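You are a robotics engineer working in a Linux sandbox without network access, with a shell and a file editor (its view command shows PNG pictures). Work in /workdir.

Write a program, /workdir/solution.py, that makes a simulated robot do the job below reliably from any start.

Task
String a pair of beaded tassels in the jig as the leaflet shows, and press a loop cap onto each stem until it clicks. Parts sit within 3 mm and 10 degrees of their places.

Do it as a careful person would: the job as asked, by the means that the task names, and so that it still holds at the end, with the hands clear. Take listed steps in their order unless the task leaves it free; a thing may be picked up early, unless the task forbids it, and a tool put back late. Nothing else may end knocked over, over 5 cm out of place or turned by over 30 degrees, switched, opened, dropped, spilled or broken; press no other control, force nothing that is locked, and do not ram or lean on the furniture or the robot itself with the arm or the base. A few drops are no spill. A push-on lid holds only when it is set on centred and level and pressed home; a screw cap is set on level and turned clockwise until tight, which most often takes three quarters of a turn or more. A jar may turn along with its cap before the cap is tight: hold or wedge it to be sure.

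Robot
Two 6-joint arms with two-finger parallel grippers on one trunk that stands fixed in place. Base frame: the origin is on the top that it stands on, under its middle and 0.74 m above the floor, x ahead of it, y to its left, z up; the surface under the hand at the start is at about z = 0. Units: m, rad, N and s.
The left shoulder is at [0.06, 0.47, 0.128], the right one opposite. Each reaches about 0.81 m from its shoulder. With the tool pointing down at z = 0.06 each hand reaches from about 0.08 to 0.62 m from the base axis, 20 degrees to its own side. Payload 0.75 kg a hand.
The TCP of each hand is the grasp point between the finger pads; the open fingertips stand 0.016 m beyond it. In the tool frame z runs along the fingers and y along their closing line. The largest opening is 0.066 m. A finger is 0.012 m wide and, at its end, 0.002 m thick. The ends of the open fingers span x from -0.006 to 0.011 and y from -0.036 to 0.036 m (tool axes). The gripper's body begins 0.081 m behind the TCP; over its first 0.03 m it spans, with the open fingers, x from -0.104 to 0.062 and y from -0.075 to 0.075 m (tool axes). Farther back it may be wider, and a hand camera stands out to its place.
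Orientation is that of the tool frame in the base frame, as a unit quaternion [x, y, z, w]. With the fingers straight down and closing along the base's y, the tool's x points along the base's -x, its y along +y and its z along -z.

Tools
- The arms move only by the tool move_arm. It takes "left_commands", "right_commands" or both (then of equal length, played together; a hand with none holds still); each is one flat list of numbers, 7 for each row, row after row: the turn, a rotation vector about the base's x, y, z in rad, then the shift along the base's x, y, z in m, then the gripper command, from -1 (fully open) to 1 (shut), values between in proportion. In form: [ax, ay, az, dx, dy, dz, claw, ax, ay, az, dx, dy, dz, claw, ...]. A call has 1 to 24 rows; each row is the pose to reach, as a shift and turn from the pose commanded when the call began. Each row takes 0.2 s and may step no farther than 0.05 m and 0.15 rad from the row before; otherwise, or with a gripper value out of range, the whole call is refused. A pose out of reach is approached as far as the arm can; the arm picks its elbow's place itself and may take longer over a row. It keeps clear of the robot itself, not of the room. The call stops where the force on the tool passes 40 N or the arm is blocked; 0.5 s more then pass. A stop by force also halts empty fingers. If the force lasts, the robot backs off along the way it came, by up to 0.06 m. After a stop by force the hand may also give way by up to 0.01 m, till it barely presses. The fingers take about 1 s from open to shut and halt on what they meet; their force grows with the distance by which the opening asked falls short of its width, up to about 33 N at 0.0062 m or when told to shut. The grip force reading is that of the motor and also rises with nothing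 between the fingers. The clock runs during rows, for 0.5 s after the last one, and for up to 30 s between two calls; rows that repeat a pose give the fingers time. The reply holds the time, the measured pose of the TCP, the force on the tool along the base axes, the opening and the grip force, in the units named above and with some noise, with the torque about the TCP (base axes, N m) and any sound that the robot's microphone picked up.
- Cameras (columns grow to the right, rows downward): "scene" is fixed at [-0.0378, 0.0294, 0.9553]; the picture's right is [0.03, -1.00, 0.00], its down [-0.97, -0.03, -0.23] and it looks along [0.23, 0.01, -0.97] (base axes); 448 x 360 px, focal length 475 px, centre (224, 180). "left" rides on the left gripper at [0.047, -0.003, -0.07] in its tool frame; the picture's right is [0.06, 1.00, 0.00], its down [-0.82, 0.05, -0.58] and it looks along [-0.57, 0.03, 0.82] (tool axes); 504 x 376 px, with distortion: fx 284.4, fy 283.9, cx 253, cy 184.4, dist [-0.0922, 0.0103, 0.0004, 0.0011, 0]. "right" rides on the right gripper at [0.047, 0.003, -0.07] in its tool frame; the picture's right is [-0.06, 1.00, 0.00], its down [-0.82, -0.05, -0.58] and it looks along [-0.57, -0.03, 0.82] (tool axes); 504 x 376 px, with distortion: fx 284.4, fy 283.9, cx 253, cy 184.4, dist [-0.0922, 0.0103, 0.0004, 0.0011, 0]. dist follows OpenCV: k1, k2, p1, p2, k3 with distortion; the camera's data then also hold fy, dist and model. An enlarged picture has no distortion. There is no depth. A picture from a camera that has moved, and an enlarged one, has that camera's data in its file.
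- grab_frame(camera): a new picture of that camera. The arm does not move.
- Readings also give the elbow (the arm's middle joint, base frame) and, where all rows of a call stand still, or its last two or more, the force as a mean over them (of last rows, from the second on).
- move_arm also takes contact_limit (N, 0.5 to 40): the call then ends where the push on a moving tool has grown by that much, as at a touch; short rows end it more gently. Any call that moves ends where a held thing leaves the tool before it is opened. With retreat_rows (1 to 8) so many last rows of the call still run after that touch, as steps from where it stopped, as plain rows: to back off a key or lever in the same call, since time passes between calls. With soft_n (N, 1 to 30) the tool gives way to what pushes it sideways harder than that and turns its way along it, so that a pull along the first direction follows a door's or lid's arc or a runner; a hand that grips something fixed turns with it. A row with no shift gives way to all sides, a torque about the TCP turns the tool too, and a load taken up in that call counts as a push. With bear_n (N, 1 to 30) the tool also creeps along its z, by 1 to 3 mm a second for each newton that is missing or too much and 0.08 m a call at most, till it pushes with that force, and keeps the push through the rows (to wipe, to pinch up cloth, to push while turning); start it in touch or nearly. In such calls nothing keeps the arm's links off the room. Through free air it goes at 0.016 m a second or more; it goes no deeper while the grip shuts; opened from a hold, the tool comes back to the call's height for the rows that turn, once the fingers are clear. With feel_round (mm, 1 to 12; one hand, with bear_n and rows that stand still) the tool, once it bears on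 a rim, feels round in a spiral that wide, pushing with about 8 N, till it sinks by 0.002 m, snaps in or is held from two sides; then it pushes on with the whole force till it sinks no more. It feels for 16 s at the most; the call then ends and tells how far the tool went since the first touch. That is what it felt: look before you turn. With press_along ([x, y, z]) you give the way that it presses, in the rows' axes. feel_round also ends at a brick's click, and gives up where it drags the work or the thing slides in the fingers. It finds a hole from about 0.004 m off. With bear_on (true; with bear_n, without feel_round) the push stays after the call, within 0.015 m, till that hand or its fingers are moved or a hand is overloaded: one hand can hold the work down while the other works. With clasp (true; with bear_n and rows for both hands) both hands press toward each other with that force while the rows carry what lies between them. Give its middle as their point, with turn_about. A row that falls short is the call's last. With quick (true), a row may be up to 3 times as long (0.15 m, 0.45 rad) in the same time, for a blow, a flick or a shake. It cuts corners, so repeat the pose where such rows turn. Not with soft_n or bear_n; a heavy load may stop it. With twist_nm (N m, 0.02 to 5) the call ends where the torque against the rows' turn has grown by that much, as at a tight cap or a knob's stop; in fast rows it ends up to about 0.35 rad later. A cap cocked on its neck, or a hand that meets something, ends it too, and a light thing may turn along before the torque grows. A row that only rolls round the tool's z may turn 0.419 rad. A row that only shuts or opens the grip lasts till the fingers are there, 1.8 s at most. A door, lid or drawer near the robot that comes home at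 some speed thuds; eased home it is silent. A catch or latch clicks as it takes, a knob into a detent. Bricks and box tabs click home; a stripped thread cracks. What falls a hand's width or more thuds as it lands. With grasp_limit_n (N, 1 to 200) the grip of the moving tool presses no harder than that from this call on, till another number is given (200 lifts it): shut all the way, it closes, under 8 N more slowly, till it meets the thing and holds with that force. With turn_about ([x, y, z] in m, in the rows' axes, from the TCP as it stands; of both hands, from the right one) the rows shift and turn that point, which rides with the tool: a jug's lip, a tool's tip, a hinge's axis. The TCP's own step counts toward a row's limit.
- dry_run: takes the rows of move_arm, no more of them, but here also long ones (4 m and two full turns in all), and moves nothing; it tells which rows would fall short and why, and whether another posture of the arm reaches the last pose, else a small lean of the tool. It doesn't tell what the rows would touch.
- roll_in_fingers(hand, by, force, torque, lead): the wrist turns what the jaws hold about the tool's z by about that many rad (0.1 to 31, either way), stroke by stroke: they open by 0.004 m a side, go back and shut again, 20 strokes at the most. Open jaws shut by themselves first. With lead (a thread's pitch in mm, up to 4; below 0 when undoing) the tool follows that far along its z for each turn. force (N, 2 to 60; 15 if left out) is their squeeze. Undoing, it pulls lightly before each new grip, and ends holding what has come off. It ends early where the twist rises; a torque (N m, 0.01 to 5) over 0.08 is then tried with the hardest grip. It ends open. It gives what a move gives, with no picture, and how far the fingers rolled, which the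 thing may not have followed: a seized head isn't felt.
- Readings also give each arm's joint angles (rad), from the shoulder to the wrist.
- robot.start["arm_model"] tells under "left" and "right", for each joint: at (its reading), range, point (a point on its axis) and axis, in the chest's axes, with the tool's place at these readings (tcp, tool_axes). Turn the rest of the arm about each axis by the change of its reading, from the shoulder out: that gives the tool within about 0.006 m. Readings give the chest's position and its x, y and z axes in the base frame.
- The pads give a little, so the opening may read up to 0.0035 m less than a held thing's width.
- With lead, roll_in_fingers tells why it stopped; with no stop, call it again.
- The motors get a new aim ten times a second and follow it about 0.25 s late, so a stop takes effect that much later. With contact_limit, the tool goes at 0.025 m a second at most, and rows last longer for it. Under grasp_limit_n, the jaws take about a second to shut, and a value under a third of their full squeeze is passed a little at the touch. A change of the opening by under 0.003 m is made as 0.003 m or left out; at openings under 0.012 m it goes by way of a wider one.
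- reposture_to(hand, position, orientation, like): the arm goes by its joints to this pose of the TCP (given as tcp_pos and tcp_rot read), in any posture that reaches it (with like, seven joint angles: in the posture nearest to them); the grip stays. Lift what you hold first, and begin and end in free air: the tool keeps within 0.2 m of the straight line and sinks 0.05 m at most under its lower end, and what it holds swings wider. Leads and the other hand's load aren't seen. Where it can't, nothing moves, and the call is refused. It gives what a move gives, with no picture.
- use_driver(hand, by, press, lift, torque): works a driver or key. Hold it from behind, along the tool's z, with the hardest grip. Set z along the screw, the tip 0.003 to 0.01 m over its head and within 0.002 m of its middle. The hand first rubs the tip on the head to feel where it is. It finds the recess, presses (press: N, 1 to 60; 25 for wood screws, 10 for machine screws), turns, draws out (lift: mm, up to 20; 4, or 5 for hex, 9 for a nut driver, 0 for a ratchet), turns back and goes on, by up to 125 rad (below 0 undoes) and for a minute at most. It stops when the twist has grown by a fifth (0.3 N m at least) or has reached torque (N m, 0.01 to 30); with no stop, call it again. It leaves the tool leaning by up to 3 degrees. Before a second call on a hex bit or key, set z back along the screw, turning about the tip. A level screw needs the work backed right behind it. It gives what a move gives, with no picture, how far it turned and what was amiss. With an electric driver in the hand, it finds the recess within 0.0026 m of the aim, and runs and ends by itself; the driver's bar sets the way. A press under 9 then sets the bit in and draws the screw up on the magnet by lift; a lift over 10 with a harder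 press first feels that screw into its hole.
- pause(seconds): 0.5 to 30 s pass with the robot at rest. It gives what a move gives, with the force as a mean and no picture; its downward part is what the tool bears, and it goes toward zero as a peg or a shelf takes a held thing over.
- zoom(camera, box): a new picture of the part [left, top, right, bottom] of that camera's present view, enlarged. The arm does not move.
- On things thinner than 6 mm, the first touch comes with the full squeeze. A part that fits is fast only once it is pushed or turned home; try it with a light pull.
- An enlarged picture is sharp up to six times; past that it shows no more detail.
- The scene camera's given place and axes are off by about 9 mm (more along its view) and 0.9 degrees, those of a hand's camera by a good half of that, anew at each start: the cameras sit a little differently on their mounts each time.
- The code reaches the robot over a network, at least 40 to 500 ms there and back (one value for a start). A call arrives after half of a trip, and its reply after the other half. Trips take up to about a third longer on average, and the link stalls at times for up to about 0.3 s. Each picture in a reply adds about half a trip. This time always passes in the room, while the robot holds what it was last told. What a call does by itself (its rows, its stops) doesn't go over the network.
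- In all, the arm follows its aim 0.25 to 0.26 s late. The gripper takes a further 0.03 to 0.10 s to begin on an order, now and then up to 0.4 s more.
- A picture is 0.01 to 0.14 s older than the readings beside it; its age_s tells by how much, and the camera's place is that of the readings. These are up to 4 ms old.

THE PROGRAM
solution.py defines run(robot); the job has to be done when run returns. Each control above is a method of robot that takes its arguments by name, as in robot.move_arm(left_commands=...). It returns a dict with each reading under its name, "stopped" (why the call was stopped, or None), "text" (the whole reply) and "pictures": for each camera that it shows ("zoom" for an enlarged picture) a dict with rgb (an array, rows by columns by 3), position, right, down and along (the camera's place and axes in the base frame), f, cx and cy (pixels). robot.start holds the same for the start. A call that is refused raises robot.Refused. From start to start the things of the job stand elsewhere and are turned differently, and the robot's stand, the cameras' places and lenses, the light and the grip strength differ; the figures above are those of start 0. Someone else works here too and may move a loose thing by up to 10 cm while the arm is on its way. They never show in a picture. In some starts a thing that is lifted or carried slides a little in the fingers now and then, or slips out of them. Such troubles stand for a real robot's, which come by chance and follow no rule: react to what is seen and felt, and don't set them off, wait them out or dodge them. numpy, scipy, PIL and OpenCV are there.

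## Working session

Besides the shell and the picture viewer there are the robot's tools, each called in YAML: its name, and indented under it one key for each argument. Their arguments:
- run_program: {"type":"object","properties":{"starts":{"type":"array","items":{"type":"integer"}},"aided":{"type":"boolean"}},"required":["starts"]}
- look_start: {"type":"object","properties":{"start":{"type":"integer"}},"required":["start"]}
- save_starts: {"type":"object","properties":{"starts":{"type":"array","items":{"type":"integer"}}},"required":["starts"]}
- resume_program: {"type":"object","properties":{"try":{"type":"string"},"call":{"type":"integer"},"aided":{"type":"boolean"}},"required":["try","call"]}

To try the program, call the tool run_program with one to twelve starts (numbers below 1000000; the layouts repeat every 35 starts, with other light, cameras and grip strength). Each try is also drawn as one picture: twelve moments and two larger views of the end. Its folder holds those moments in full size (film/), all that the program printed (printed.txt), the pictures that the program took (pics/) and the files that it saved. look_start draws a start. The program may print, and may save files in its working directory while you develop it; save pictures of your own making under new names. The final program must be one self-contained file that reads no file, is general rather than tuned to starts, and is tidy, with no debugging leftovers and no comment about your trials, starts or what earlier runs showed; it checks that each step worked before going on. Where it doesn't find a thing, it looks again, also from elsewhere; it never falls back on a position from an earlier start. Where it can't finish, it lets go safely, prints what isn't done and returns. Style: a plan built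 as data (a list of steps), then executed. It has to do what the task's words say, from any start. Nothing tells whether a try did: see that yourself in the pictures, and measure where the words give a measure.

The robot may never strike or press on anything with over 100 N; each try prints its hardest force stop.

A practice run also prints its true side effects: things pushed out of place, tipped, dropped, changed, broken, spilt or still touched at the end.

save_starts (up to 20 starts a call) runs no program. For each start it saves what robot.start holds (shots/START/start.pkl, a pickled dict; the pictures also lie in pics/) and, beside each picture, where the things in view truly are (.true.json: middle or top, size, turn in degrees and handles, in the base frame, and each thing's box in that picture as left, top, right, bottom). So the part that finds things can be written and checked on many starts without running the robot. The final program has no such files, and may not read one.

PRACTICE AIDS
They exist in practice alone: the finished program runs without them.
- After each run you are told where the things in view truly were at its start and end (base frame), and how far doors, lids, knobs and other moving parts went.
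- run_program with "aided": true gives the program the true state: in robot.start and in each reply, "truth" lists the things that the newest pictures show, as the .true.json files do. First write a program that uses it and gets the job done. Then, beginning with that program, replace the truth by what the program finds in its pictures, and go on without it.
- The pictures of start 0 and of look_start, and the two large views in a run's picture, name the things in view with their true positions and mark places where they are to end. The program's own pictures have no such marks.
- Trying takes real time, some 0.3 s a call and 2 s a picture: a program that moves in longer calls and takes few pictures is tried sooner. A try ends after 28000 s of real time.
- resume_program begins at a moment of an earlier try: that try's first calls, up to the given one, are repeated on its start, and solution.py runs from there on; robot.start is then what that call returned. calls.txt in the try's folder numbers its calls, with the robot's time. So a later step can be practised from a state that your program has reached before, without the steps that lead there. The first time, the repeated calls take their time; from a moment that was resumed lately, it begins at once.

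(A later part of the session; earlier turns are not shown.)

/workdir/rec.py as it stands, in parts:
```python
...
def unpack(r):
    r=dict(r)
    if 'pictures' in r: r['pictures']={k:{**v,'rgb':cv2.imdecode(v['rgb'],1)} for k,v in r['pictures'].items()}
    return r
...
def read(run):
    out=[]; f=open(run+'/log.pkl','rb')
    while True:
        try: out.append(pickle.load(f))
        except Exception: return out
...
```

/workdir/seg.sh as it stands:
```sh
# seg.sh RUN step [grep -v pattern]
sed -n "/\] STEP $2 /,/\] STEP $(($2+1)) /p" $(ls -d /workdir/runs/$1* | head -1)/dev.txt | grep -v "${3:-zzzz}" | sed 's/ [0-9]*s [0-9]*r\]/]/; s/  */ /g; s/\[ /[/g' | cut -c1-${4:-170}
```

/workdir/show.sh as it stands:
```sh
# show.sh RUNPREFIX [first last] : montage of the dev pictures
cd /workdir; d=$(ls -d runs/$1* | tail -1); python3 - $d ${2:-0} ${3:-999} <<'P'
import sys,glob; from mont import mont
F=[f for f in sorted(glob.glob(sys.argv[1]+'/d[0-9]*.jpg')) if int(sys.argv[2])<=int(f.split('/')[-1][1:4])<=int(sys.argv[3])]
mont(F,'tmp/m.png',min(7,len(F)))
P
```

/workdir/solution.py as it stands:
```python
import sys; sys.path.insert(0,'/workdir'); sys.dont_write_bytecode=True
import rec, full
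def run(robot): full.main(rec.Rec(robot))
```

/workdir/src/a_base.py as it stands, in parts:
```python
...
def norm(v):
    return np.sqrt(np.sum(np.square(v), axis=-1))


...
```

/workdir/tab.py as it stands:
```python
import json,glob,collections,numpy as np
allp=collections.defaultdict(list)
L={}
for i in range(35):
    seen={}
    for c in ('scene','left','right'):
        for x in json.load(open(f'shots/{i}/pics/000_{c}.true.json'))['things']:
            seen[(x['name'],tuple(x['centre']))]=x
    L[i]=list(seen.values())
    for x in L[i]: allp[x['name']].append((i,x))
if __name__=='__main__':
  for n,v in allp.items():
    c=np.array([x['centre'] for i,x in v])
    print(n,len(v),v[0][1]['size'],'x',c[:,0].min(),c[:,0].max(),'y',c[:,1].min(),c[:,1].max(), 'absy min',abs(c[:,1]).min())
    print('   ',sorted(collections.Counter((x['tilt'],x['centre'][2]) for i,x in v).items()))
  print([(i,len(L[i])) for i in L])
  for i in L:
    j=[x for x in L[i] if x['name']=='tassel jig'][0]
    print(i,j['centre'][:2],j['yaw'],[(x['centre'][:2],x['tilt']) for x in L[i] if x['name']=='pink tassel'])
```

View /workdir/tmp/m.png

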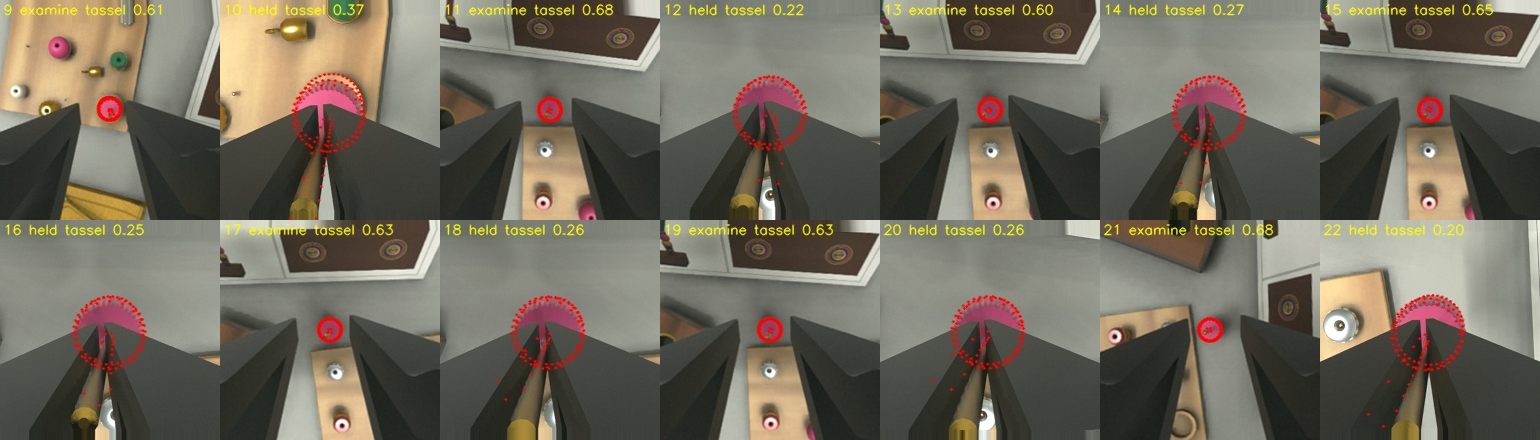

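```bash
cd /workdir && sh seg.sh 023_start67 1 'xxx' 150 | sed -n 12,34p; echo; sh seg.sh 023_start69 4 'pick' 170 | head -50
```

```text
[80] hover miss [0.5 0.1 0. ] F [-3.7, -20.8, -5.8] op 1.1 
[81] down miss [0.6 3. 10.7] F [3.2, 17.5, 10.6] op 1.1 
[83] held tassel #14 0.35 at [-21.1 -0.7 90.6] moved [2.5 -0. -0. ] turned 1 pitch 19 roll 1 
[85] target socket #15 0.63 at [221.1 94.9 40. ] moved [-0.3 0.5 0. ] tilt 1 plain
[87] target socket #16 0.62 at [221.6 94.7 40. ] moved [0.2 0.4 0. ] tilt 0 plain
[87] crossing [221.3 94.6 40.9] [0.3]
[89] held tassel #17 0.31 at [-19.3 -1.6 89.7] moved [1.8 -0.9 -0.9] turned 1 pitch 20 roll 1 
[95] hover miss [0.5 -0.1 1.6] F [-2.0, -17.8, -2.5] op 1.1 
[96] down miss [0.4 1.4 13.6] F [2.2, 5.4, 9.3] op 1.1 
[98] held tassel #18 0.28 at [-13.9 -1.7 90.3] moved [5.3 -0.1 0.7] turned 2 pitch 17 roll 1 
[98] TROUBLE the tassel does not lie in the fingers as it should
[107] put down tassel [241. 1.5 35.3]
[107] pick tassel [241. 1.5 35.3] known False right direct True cost 4.0
[110] examine tassel #19 0.52 at [233.9 -7.3 30.7] moved [-7.2 -8.7 -4.7] tilt 0 [('pink', 1, 5, 51, 0)] {'tasse': 25} 1 pink
[110] pick tassel [233.9 -7.3 30.7] known True right direct True cost 4.0
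[112] examine tassel #20 0.52 at [234.1 -7.5 30.6] moved [0.3 -0.3 -0. ] tilt 1 [('pink', 0, 5, 51, 0)] {'tasse': 24} 2 pink
[112] pick tassel [234.1 -7.5 30.6] known True right direct True cost 4.0
[115] grasp miss [-0.5 -0. -0.7] cost 4.0 jaws 21 tilt 20 pitch 20 spot [-25.8 0. 89.8]
[116] shut opening 1.1 force 33.3 
[118] held tassel #21 0.23 at [-23.8 -0.3 88.6] moved [2.3 -1. -0.4] turned 1 pitch 21 roll 0 
[120] target socket #22 0.61 at [222. 95.1 40. ] moved [0.7 0.4 -0. ] tilt 1 plain
[122] target socket #23 0.69 at [220.8 95. 40. ] moved [-0.5 0.3 -0. ] tilt 0 plain
[122] crossing [221.6 94.8 41.9] [0.4]

[172] STEP 4 set the silk ball in place 0
[174] examine silk ball #42 0.74 at [316.5 245. 19.6] moved [-1.8 1.3 3. ] tilt 5 [('silk', 1, -1, 0, 5)] {'tasse': -1, 'silk ': 51} 1 pink
[176] grasp miss [-0.9 -0.4 0.6] cost 0.6 jaws 37 tilt 0 pitch 0 spot [4. 0. 8.]
[177] shut opening 24.5 force 25.9 
[179] held silk ball #43 0.65 at [3.7 -0. 6.6] moved [0.5 0.7 -0.2] turned 61 pitch -13 roll -60 
[181] target rod #44 0.22 at [282. 168.3 177.4] moved [-6.7 5.9 -0. ] tilt 1 plain
[183] target rod #45 0.65 at [288.7 163.4 176.6] moved [-0. 1. -0.9] tilt 0 brass
[185] target rod #46 0.26 at [286.8 168.2 174.5] moved [-1.9 5.8 -3. ] tilt 0 brass
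[187] target rod #47 0.66 at [288.2 164.9 177.4] moved [-0.6 2.4 -0. ] tilt 0 brass
[187] crossing [288.4 164.6 177.1] [0.2]
[189] held silk ball #48 0.43 at [4. 0.1 6.6] moved [0.3 0.1 0. ] turned 70 pitch -30 roll 9 
[196] hover miss [0.6 -0.2 -0.6] F [1.6, 2.7, 0.6] op 24.6 
[197] down miss [2. 0.8 0.6] F [3.8, -2.8, 8.1] op 24.6 
[198] held silk ball #49 0.31 at [3.7 0.1 6.9] moved [-0.3 0.1 0.3] turned 3 pitch -28 roll 10 
[199] down miss [2.8 0.4 1.5] F [3.4, -3.8, 7.6] op 24.6 
[200] down miss [2.6 2.1 1.7] F [2.3, -1.4, 8.0] op 24.6 
[201] held silk ball #50 0.29 at [3.5 0.2 7.1] moved [-0.2 0. 0.2] turned 2 pitch -29 roll 11 
[205] target silk ball #51 0.16 at [285.2 166.7 102.4] moved [-3.2 2.1 -0.1] tilt 2 brass
[207] target silk ball #52 0.12 at [290.6 162.7 102.5] moved [2.2 -1.9 0. ] tilt 1 brass
[209] target silk ball #53 0.15 at [284.2 166.3 102.4] moved [-4.2 1.7 -0. ] tilt 1 brass
[209] done [('pink', -1, 1, 96, 0), ('bell', 0, 2, 84, 0)]
[209] TROUBLE the silk ball does not show in its place
[252] stock jig [241.4 143.4 40.1] yaw 22 off [0.4 -1.6 0. ] silk (210,-154)1.0 drum (550,263)1.0 spare(412,345)1.0 stone(179,-50)1.0 loop (264,-134)1.0 stone(392,-142)1.
[254] examine silk ball #54 0.20 at [359.5 113.1 13.4] moved [8.4 -9.1 4.6] tilt 72 [] {'tasse': -7, 'silk ': -2} 1 plain
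[257] examine silk ball #55 0.21 at [402.7 498.8 12.8] moved [-5.1 -2.6 -0.3] tilt 41 [] {'tasse': -4, 'silk ': -2} 1 pink
[298] stock jig [240.8 143.3 40.3] yaw 22 off [-0.2 -1.7 0. ] silk (206,-159)1.0 drum (551,263)1.0 spare(412,345)1.0 stone(402,-164)1.0 pearl(175,-209)1.0 stone(180,-51)1
[300] examine silk ball #56 0.76 at [198.3 -151. 17.2] moved [-7.8 7.8 0.6] tilt 0 [('silk', 1, -1, 3, 0)] {'tasse': -1, 'silk ': 52} 1 pink
[302] examine silk ball #57 0.76 at [198.3 -151.3 17.2] moved [0. -0.3 0. ] tilt 0 [('silk', 1, 0, 3, 0)] {'silk ': 51} 2 pink
[304] grasp miss [-0. 0.1 0.2] cost 2.5 jaws 37 tilt 20 pitch 20 spot [4. 0. 10.5]
[305] shut opening 24.6 force 25.5 
[307] held silk ball #58 0.71 at [5.2 -0.2 6.1] moved [-1.4 0.7 -0.9] turned 1 pitch 20 roll -1 
[309] target rod #59 0.64 at [285.7 162.2 177.1] moved [-2.7 -2.4 -0. ] tilt 1 brass
[311] target rod #60 0.68 at [285.4 162.6 177.1] moved [-3. -2. -0.] tilt 1 brass
[311] crossing [285.7 162.5 176.5] [0.2]
[313] held silk ball #61 0.71 at [5.3 -0.1 5.7] moved [0.1 0.2 -0.4] turned 0 pitch 20 roll -1 
[316] hover miss [-0.3 0.3 0.6] F [6.2, -6.5, -1.4] op 24.6 
[317] down miss [-0.2 -0.5 -1. ] F [1.0, -0.3, 4.5] op 24.6 
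[318] held silk ball #62 0.68 at [5.3 -0. 5.7] moved [0. 0. -0.1] turned 0 pitch 20 roll -1 
[319] down miss [-0.2 0.5 -0.4] F [0.6, -0.8, 4.3] op 24.6 
[320] down miss [-0.7 0.1 -0.2] F [1.0, -1.0, 3.8] op 24.6 
[321] held silk ball #63 0.62 at [5.3 0. 5.7] moved [0. 0. -0.] turned 0 pitch 20 roll -1 
[324] target silk ball #64 0.63 at [285.6 162.6 102. ] moved [-0.2 0.1 0.2] tilt 0 pink
[324] done [('pink', -2, 1, 96, 0), ('bell', -1, 0, 84, 0), ('silk', -2, 1, 104, 0)]
[324] STEP 5 set the silk ball in place 1
```

```bash
cd /workdir && sh seg.sh 023_start65 16 'xxx' 170 | head -30;  sh seg.sh 023_start65 17 'xxx' 170 | head -30; cat calls.py
```

```text
[462] STEP 16 set the loop cap on 0
[462] pick loop cap [211.3 357.7 5.5] known False left direct True cost 6.9
[465] examine loop cap #129 0.67 at [211.7 357.3 5.8] moved [0.4 -0.4 0.3] tilt 89 [('loop', -2, 2, 0, 90)] {'bell ': 2, 'loop ': 40} 1 brass
[465] pick loop cap [211.7 357.3 5.9] known False left direct True cost 6.9
[467] examine loop cap #130 0.70 at [212. 358.2 5.2] moved [0.3 0.8 -0.6] tilt 90 [('loop', -3, 1, 1, 90)] {'bell ': 0, 'loop ': 77} 2 brass
[467] pick loop cap [212. 358.2 5.2] known True left direct True cost 8.8
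[469] examine loop cap #131 0.66 at [211.7 357. 5.7] moved [-0.3 -1.1 0.4] tilt 89 [('loop', -2, 2, 0, 90)] {'loop ': 40} 3 brass
[469] pick loop cap [211.7 357. 5.7] known True left direct True cost 7.4
[474] grasp miss [1.5 -1.3 1.7] cost 7.4 jaws 24 tilt 9 pitch 80 spot [2. 0. 13.]
[475] shut opening 12.0 force 24.7 
[477] held loop cap #132 0.64 at [4.4 0.6 14.1] moved [-1.3 -0.4 -1.1] turned 1 pitch 79 roll -0 
[479] target rod #133 0.14 at [234.4 95.8 177.9] moved [6.2 2.7 -0. ] tilt 0 plain
[481] target rod #134 0.30 at [223.2 90.4 181.2] moved [-5. -2.7 3.2] tilt 0 plain
[483] target rod #135 0.17 at [235.9 88. 174.5] moved [7.6 -5.1 -3.4] tilt 0 plain
[485] target rod #136 0.42 at [235.5 92.4 174.1] moved [7.3 -0.7 -3.8] tilt 0 brass
[487] target rod #137 0.30 at [232.7 88.2 174.9] moved [4.5 -4.9 -3.1] tilt 0 other
[489] target rod #138 0.63 at [237.6 90.5 175.7] moved [9.3 -2.7 -2.3] tilt 0 plain
[489] crossing [240. 93.6 177.1] [0.3]
[491] held loop cap #139 0.66 at [4.4 0.5 13.6] moved [0.1 -0.1 -0.5] turned 0 pitch 78 roll -0 
[492] hover miss [0.1 -0. -0. ] F [0.6, 0.3, 3.6] op 12.0 
[493] down miss [0.4 -0.7 2.1] F [2.6, -1.0, 5.7] op 12.0 
[494] held loop cap #140 0.64 at [4.7 0.4 13.1] moved [0.2 -0.1 -0.5] turned 0 pitch 78 roll -0 
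[497] target loop cap #141 0.61 at [240.4 93.6 176.8] moved [0.4 -0. 0.1] tilt 0 loop 2 brass
[497] done [('stone', 12, 1, 150, 0), ('pearl', 12, 1, 162, 0), ('loop', 13, 1, 183, 0)]
[497] STEP 17 turn the loop and press the cap home 0
[497] STEP 17 turn the loop and press the cap home 0
[498] target loop cap #142 0.62 at [240.4 93.6 176.8] moved [0.4 -0. 0.1] tilt 0 loop 2 brass
[501] target loop cap #143 0.69 at [240.1 94.3 177. ] moved [-0.3 0.6 0.2] tilt 0 loop 6 brass
[504] shut opening 0.8 force 33.7 
[505] hover miss [0.8 -0.9 1.9] F [-1.1, 2.4, 0.4] op 0.8 
[506] down miss [0.1 0.9 0.6] F [1.4, 0.6, 16.2] op 0.8 snap
[510] target loop cap #144 0.58 at [239.9 93.6 176.7] moved [-0.1 -0.1 -0. ] tilt 2 loop 92 brass
import rec,sys,glob,numpy as np
L=rec.read(glob.glob('runs/'+sys.argv[1]+'*')[0])
for i in range(int(sys.argv[2]),int(sys.argv[3])+1):
    n,k,r=L[i]
    if n!='move_arm': print(i,n); continue
    for h in('left','right'):
        if h+'_commands' in k: print(i,h,len(k[h+'_commands'])//7,r.get('clock'),r.get(h+'_tcp_pos'),'q',r.get(h+'_joint angles'),'F',r.get(h+'_contact_force'),r.get(h+'_opening'),r.get('stopped') or '',r.get('heard',''),r.get('refused',''),'|',r.get('text','').split('\n')[0][:200])
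```

```bash
cd /workdir && sh show.sh 023_start69 42 55; python3 - <<'EOF'
import cv2,numpy as np
a=cv2.imread('tmp/m.png'); print(a.shape)
EOF
cat t_moved.py; PYTHONPATH=.:$PYTHONPATH python3 t_moved.py 023_start69 023_start65 2>&1 | cut -c1-170 | head -60
```

```text
(440, 1540, 3)
"""things that turned up in a new place on the table"""
import rec,glob,sys,numpy as np
for d in sorted(sum((glob.glob(f'runs/{a}*') for a in sys.argv[1:]),[])):
    L=rec.read(d); seen={}; steps=[]
    for i,(n,k,r) in enumerate(L):
        for t in r.get('truth',[]) if n in('start','zoom','grab_frame') else []:
            if 'centre' not in t: continue
            c=np.array(t['centre']); old=seen.setdefault(t['name'],[])
            if c[2]>0.032 and 'tassel' not in t['name'] or 'pink tassel'==t['name'] and c[2]>0.093: continue
            if all(np.linalg.norm((c-o)[:2])>0.008 for o in old):
                if i>40: print(d[5:],i,t['name'],c,'tilt',t.get('tilt'),'nearest earlier',min([round(np.linalg.norm(c-o)*1e3) for o in old],default=None))
                old.append(c)
023_start65 259 green drum bead [ 0.275 -0.234  0.019] tilt 0 nearest earlier 57
023_start69 93 pink tassel [0.254 0.005 0.082] tilt 0 nearest earlier 194
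023_start69 93 red drum bead [ 0.253 -0.07   0.019] tilt 0 nearest earlier None
023_start69 101 blue silk ball [0.253 0.249 0.02 ] tilt 0 nearest earlier None
023_start69 120 bead board [ 0.253 -0.126  0.008] tilt 0 nearest earlier None
023_start69 152 bead board [0.253 0.305 0.008] tilt 0 nearest earlier 431
023_start69 181 green drum bead [0.552 0.26  0.012] tilt 14 nearest earlier 369
023_start69 181 pink silk ball [ 0.204 -0.145  0.02 ] tilt 0 nearest earlier 11
023_start69 181 green drum bead [ 0.339 -0.149  0.01 ] tilt 90 nearest earlier 54
023_start69 181 stone spacer [ 0.311 -0.04   0.005] tilt 0 nearest earlier 24
023_start69 181 pearl bead [ 0.172 -0.196  0.015] tilt 0 nearest earlier 11
023_start69 183 pearl bead [0.503 0.234 0.008] tilt 116 nearest earlier 260
023_start69 185 pearl bead [0.569 0.216 0.007] tilt 0 nearest earlier 68
023_start69 187 brass loop cap [ 0.259 -0.123  0.015] tilt 90 nearest earlier 11
023_start69 216 brass loop cap [0.119 0.274 0.007] tilt 90 nearest earlier 63
023_start69 254 pink silk ball [0.386 0.116 0.013] tilt 31 nearest earlier 146
```

View /workdir/tmp/m.png

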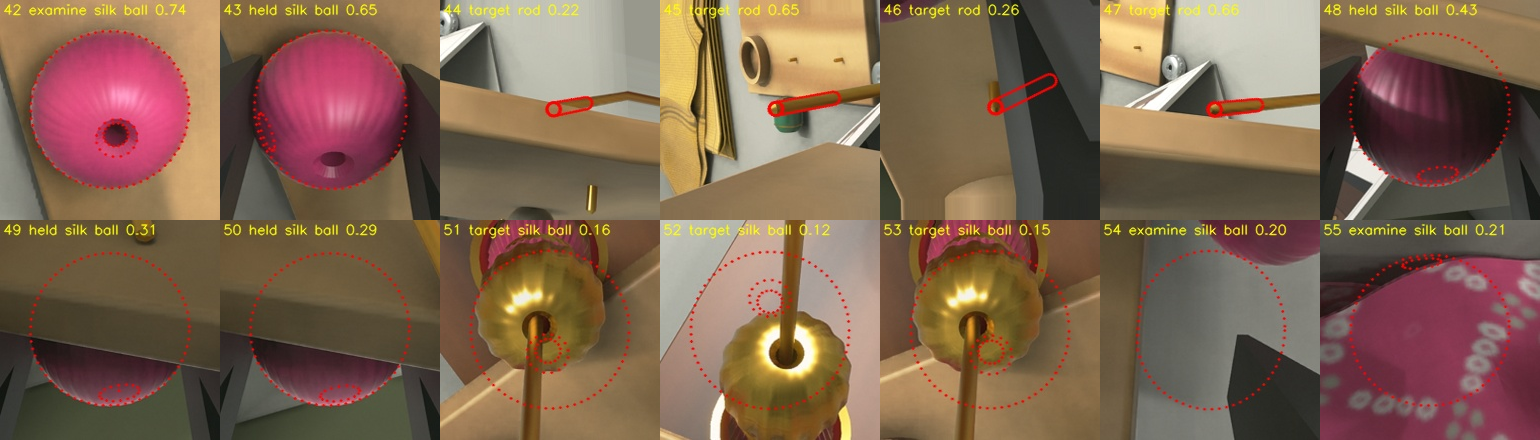

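```bash
cd /workdir && python3 calls.py 023_start69 175 180 | cut -c1-220; cat > tmp/pins.py <<'EOF'
from tab import L
import numpy as np
R={'brass bell cap':12.8,'pink silk ball':13,'blue silk ball':13,'stone spacer':9.6,'green drum bead':10.2,'red drum bead':10.2,'pearl bead':8.5,'brass loop cap':6.4}
for i in range(35):
    T=L[i]; P=[]
    for t in T:
        if t['name']=='pink tassel':
            c=np.array(t['centre'][:2]); a=np.radians(t['yaw']-90); Rm=np.array([[np.cos(a),-np.sin(a)],[np.sin(a),np.cos(a)]]); s=np.sign(c[1])
            P+=[c+Rm@[-.056*u,-.056*v*s] for u in range(3) for v in range(3) if u or v]
    for t in T:
        if t['name'] in R:
            d=np.linalg.norm(np.array(P)-t['centre'][:2],axis=1).min()*1e3
            if 2<d<R[t['name']]+2.5: print(i,t['name'],t['centre'],'tilt',t['tilt'],'pin at %.1f'%d,'gap %.1f'%(d-R[t['name']]))
EOF
PYTHONPATH=.:$PYTHONPATH python3 tmp/pins.py; python3 - <<'EOF'
import rec,cv2,numpy as np
L=rec.read('runs/023_start69'); ims=[]
for i in (174,179,181,183):
    r=rec.unpack(L[i][2]); ims.append(cv2.resize(list(r['pictures'].values())[0]['rgb'][...,::-1],(400,298)))
cv2.imwrite('tmp/m.png',np.hstack(ims))
EOF
```

```text
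175 left 4 309.2 [0.3188, 0.245, 0.048] q [0.744, 0.108, 0.0, 2.075, -0.061, 0.929, 2.028] F [0.8, 0.5, 4.0] 0.0375    | clock: 309.2
176 left 5 310.9 [0.3171, 0.2439, 0.03] q [0.749, 0.143, 0.0, 2.101, -0.059, 0.867, 2.033] F [1.4, -1.5, 4.7] 0.0375    | clock: 310.9
177 left 1 312.4 [0.317, 0.2436, 0.0281] q [0.749, 0.147, 0.0, 2.101, -0.059, 0.864, 2.033] F [3.6, -6.3, 4.8] 0.0245    | clock: 312.4
178 left 4 313.8 [0.3184, 0.2447, 0.0597] q [0.749, 0.087, 0.0, 2.056, -0.065, 0.972, 2.042] F [0.9, -0.2, -9.3] 0.0245    | clock: 313.8
179 zoom
180 left 15 319.3 [0.3009, 0.139, 0.2067] q [0.578, -0.129, 0.0, 2.117, 1.176, 0.911, -0.356] F [9.7, -7.1, -2.8] 0.0244  thud  | clock: 319.3
4 pink silk ball [0.312, 0.293, 0.02] tilt 0 pin at 12.4 gap -0.6
6 pearl bead [0.248, 0.264, 0.015] tilt 0 pin at 10.3 gap 1.8
7 stone spacer [0.318, 0.155, 0.013] tilt 0 pin at 10.8 gap 1.2
8 stone spacer [0.319, -0.175, 0.013] tilt 0 pin at 10.0 gap 0.4
9 pink silk ball [0.283, -0.115, 0.02] tilt 0 pin at 15.5 gap 2.5
11 green drum bead [0.314, -0.233, 0.02] tilt 1 pin at 9.4 gap -0.8
13 brass bell cap [0.314, 0.252, 0.016] tilt 0 pin at 14.2 gap 1.4
16 pink silk ball [0.233, -0.223, 0.02] tilt 0 pin at 14.1 gap 1.1
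19 pink silk ball [0.311, 0.185, 0.02] tilt 0 pin at 14.1 gap 1.1
20 brass bell cap [0.239, 0.26, 0.016] tilt 0 pin at 13.6 gap 0.8
22 brass bell cap [0.233, 0.3, 0.016] tilt 0 pin at 14.9 gap 2.1
23 green drum bead [0.206, 0.249, 0.019] tilt 0 pin at 10.8 gap 0.6
24 pearl bead [0.243, 0.258, 0.015] tilt 0 pin at 10.4 gap 1.9
25 stone spacer [0.256, -0.215, 0.013] tilt 0 pin at 10.4 gap 0.8
25 green drum bead [0.261, -0.289, 0.019] tilt 0 pin at 11.3 gap 1.1
30 stone spacer [0.242, 0.258, 0.013] tilt 0 pin at 11.4 gap 1.8
30 green drum bead [0.319, -0.198, 0.019] tilt 0 pin at 12.2 gap 2.0
31 green drum bead [0.304, -0.165, 0.019] tilt 0 pin at 11.2 gap 1.0
33 green drum bead [0.253, -0.29, 0.019] tilt 0 pin at 10.8 gap 0.6
34 pink silk ball [0.318, 0.245, 0.02] tilt 1 pin at 9.8 gap -3.2
```

View /workdir/tmp/m.png

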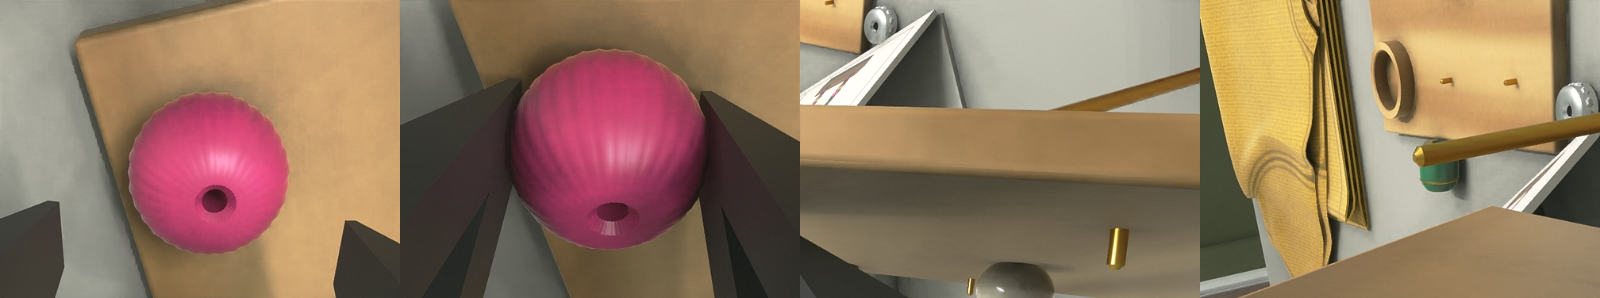

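```bash
cd /workdir && cat > tmp/jm.py <<'EOF'
import rec,glob,sys,numpy as np
for d in sorted(sum((glob.glob(f'runs/{a}*') for a in sys.argv[1:]),[])):
    L=rec.read(d); last={}; li={}
    for i,(n,k,r) in enumerate(L):
        for t in r.get('truth',[]) if n in('start','zoom','grab_frame') else []:
            if 'jig' in t['name'] or 'board' in t['name']:
                key=t['name'][-5:]+('L' if t['centre'][1]>0.1 and 'board' in t['name'] else ''); c=np.array(t['centre'][:2]+[t['yaw']*.001])
                if key in last and (np.abs(c-last[key])>0.0025).any(): print(d[5:],key,li[key],'->',i,np.round((c-last[key])*1e3))
                last[key]=c; li[key]=i
EOF
PYTHONPATH=.:$PYTHONPATH python3 tmp/jm.py 021 022 023;  sh seg.sh 023_start65 15 'xxx' 170 | head -30; python3 calls.py 023_start65 452 464 | cut -c1-170
```

```text
023_start65 l jig 477 -> 479 [ 4.  0. -3.]
023_start65 l jig 479 -> 481 [ 3.  1. -2.]
023_start69 boardL 157 -> 181 [  82. -164.  227.]
023_start69 boardL 181 -> 183 [ -5.  57. -36.]
023_start69 boardL 183 -> 185 [-50.  -1.  68.]
023_start69 boardL 185 -> 189 [ 32. -30. -58.]
023_start69 boardL 189 -> 198 [  23.   72. -276.]
023_start69 l jig 201 -> 205 [ 1. -3.  0.]
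023_start69 boardL 201 -> 205 [ 26. -14.  10.]
[452] STEP 15 turn the loop and press the cap home 1
[453] target loop cap #126 0.66 at [228.6 -7.2 177.3] moved [0.4 0.4 0.4] tilt 0 loop 121 brass
[455] target loop cap #127 0.61 at [229. -7.8 177.3] moved [0.4 -0.6 0. ] tilt 0 loop 122 brass
[458] shut opening 0.8 force 32.7 
[459] hover miss [-0.6 -1.6 5.4] F [-1.5, -6.5, -4.2] op 0.8 
[462] target loop cap #128 0.62 at [229. -8.2 177. ] moved [0.8 -0.5 0.1] tilt 0 loop 90 brass
[462] STEP 16 set the loop cap on 0
452 zoom
453 zoom
454 right 15 777.8 [0.234, -0.0058, 0.2304] q [1.241, 0.55, 0.0, 0.763, -0.073, 1.84, 2.278] F [-4.1, -13.1, -6.5] 0.0181    | clock: 777.8
455 zoom
456 right 4 779.8 [0.2358, -0.0072, 0.2186] q [1.236, 0.51, 0.0, 0.871, -0.07, 1.749, 2.297] F [6.3, 18.0, 5.6] 0.0181    | clock: 779.8
457 right 5 781.5 [0.2358, -0.0069, 0.201] q [1.232, 0.487, 0.0, 0.969, -0.061, 1.665, 2.297] F [5.7, 20.4, 4.9] 0.0181    | clock: 781.5
458 right 1 782.7 [0.2356, -0.0078, 0.201] q [1.232, 0.482, 0.0, 0.976, -0.061, 1.662, 2.297] F [5.0, 13.7, 2.2] 0.0008    | clock: 782.7
459 right 10 785.4 [0.2335, -0.0085, 0.2044] q [1.239, 0.482, 0.0, 0.963, -0.066, 1.679, 2.824] F [-1.5, -6.5, -4.2] 0.0008    | clock: 785.4
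460 right 1 786.4 [0.233, -0.0089, 0.2061] q [1.239, 0.482, 0.0, 0.958, -0.066, 1.686, 2.824] F [-4.8, -12.8, -5.6] 0.0178    | clock: 786.4
461 right 3 787.6 [0.2339, -0.0068, 0.2328] q [1.239, 0.532, 0.0, 0.784, -0.068, 1.82, 2.824] F [-5.9, -16.7, -8.8] 0.0178    | clock: 787.6
462 zoom
463 right 17 792.4 [0.2822, -0.4834, 0.272] q [0.03, -0.368, 0.0, 1.805, -0.103, 1.82, -0.475] F [7.6, 1.2, 3.7] 0.0178    | clock: 792.4
464 left 8 794.7 [0.2131, 0.3508, 0.0541] q [0.696, -0.527, 0.0, 2.695, -0.049, 0.747, 0.297] F [6.6, -3.8, 0.6] 0.0237    | clock: 794.7
```

```bash
cd /workdir && ls && wc -l src/*.py && cat mk.sh
```

```text
__pycache__
an.py
an2.py
an3.py
calls.py
dev.py
devlog.py
ed.py
exp1.py
exp2.py
exp3.py
exp4.py
exp5.py
exp7.py
full.py
kin.py
load.py
mk.sh
mk_near.py
mont.py
near.py
old
opt_survey.py
pics
plot_lay.py
rec.py
rep.py
res.py
runs
seg.sh
sfm.py
shots
show.sh
solution.py
src
start0
sv.py
t_bell.py
t_big.py
t_cal.py
t_col.py
t_det.py
t_err.py
t_fing.py
t_fit.py
t_fr.py
t_fr2.py
t_grip.py
t_ht.py
t_k.py
t_mc.py
t_moved.py
t_near.py
t_ov.py
t_plan.py
t_rep.py
t_rod.py
t_scene.py
t_shape.py
t_shots.py
t_st.py
t_tas.py
t_tip.py
t_touch.py
t_x.py
tab.py
tmp
viz.py
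vw.py
    83 src/a_base.py
   168 src/b_kin.py
   130 src/c_cal.py
   173 src/c_fit.py
    99 src/c_things.py
   167 src/c_u_scene.py
   172 src/d_arm.py
    94 src/e_room.py
   232 src/e_stock.py
   174 src/f_grasp.py
   152 src/g_look.py
   216 src/h_skills.py
    78 src/i_cap.py
    95 src/j_job.py
  2033 total
cat > /workdir/solution.py <<F
import sys; sys.path.insert(0,'/workdir'); sys.dont_write_bytecode=True
import rec, $1
def run(robot): $1.main(rec.Rec(robot))
F
```

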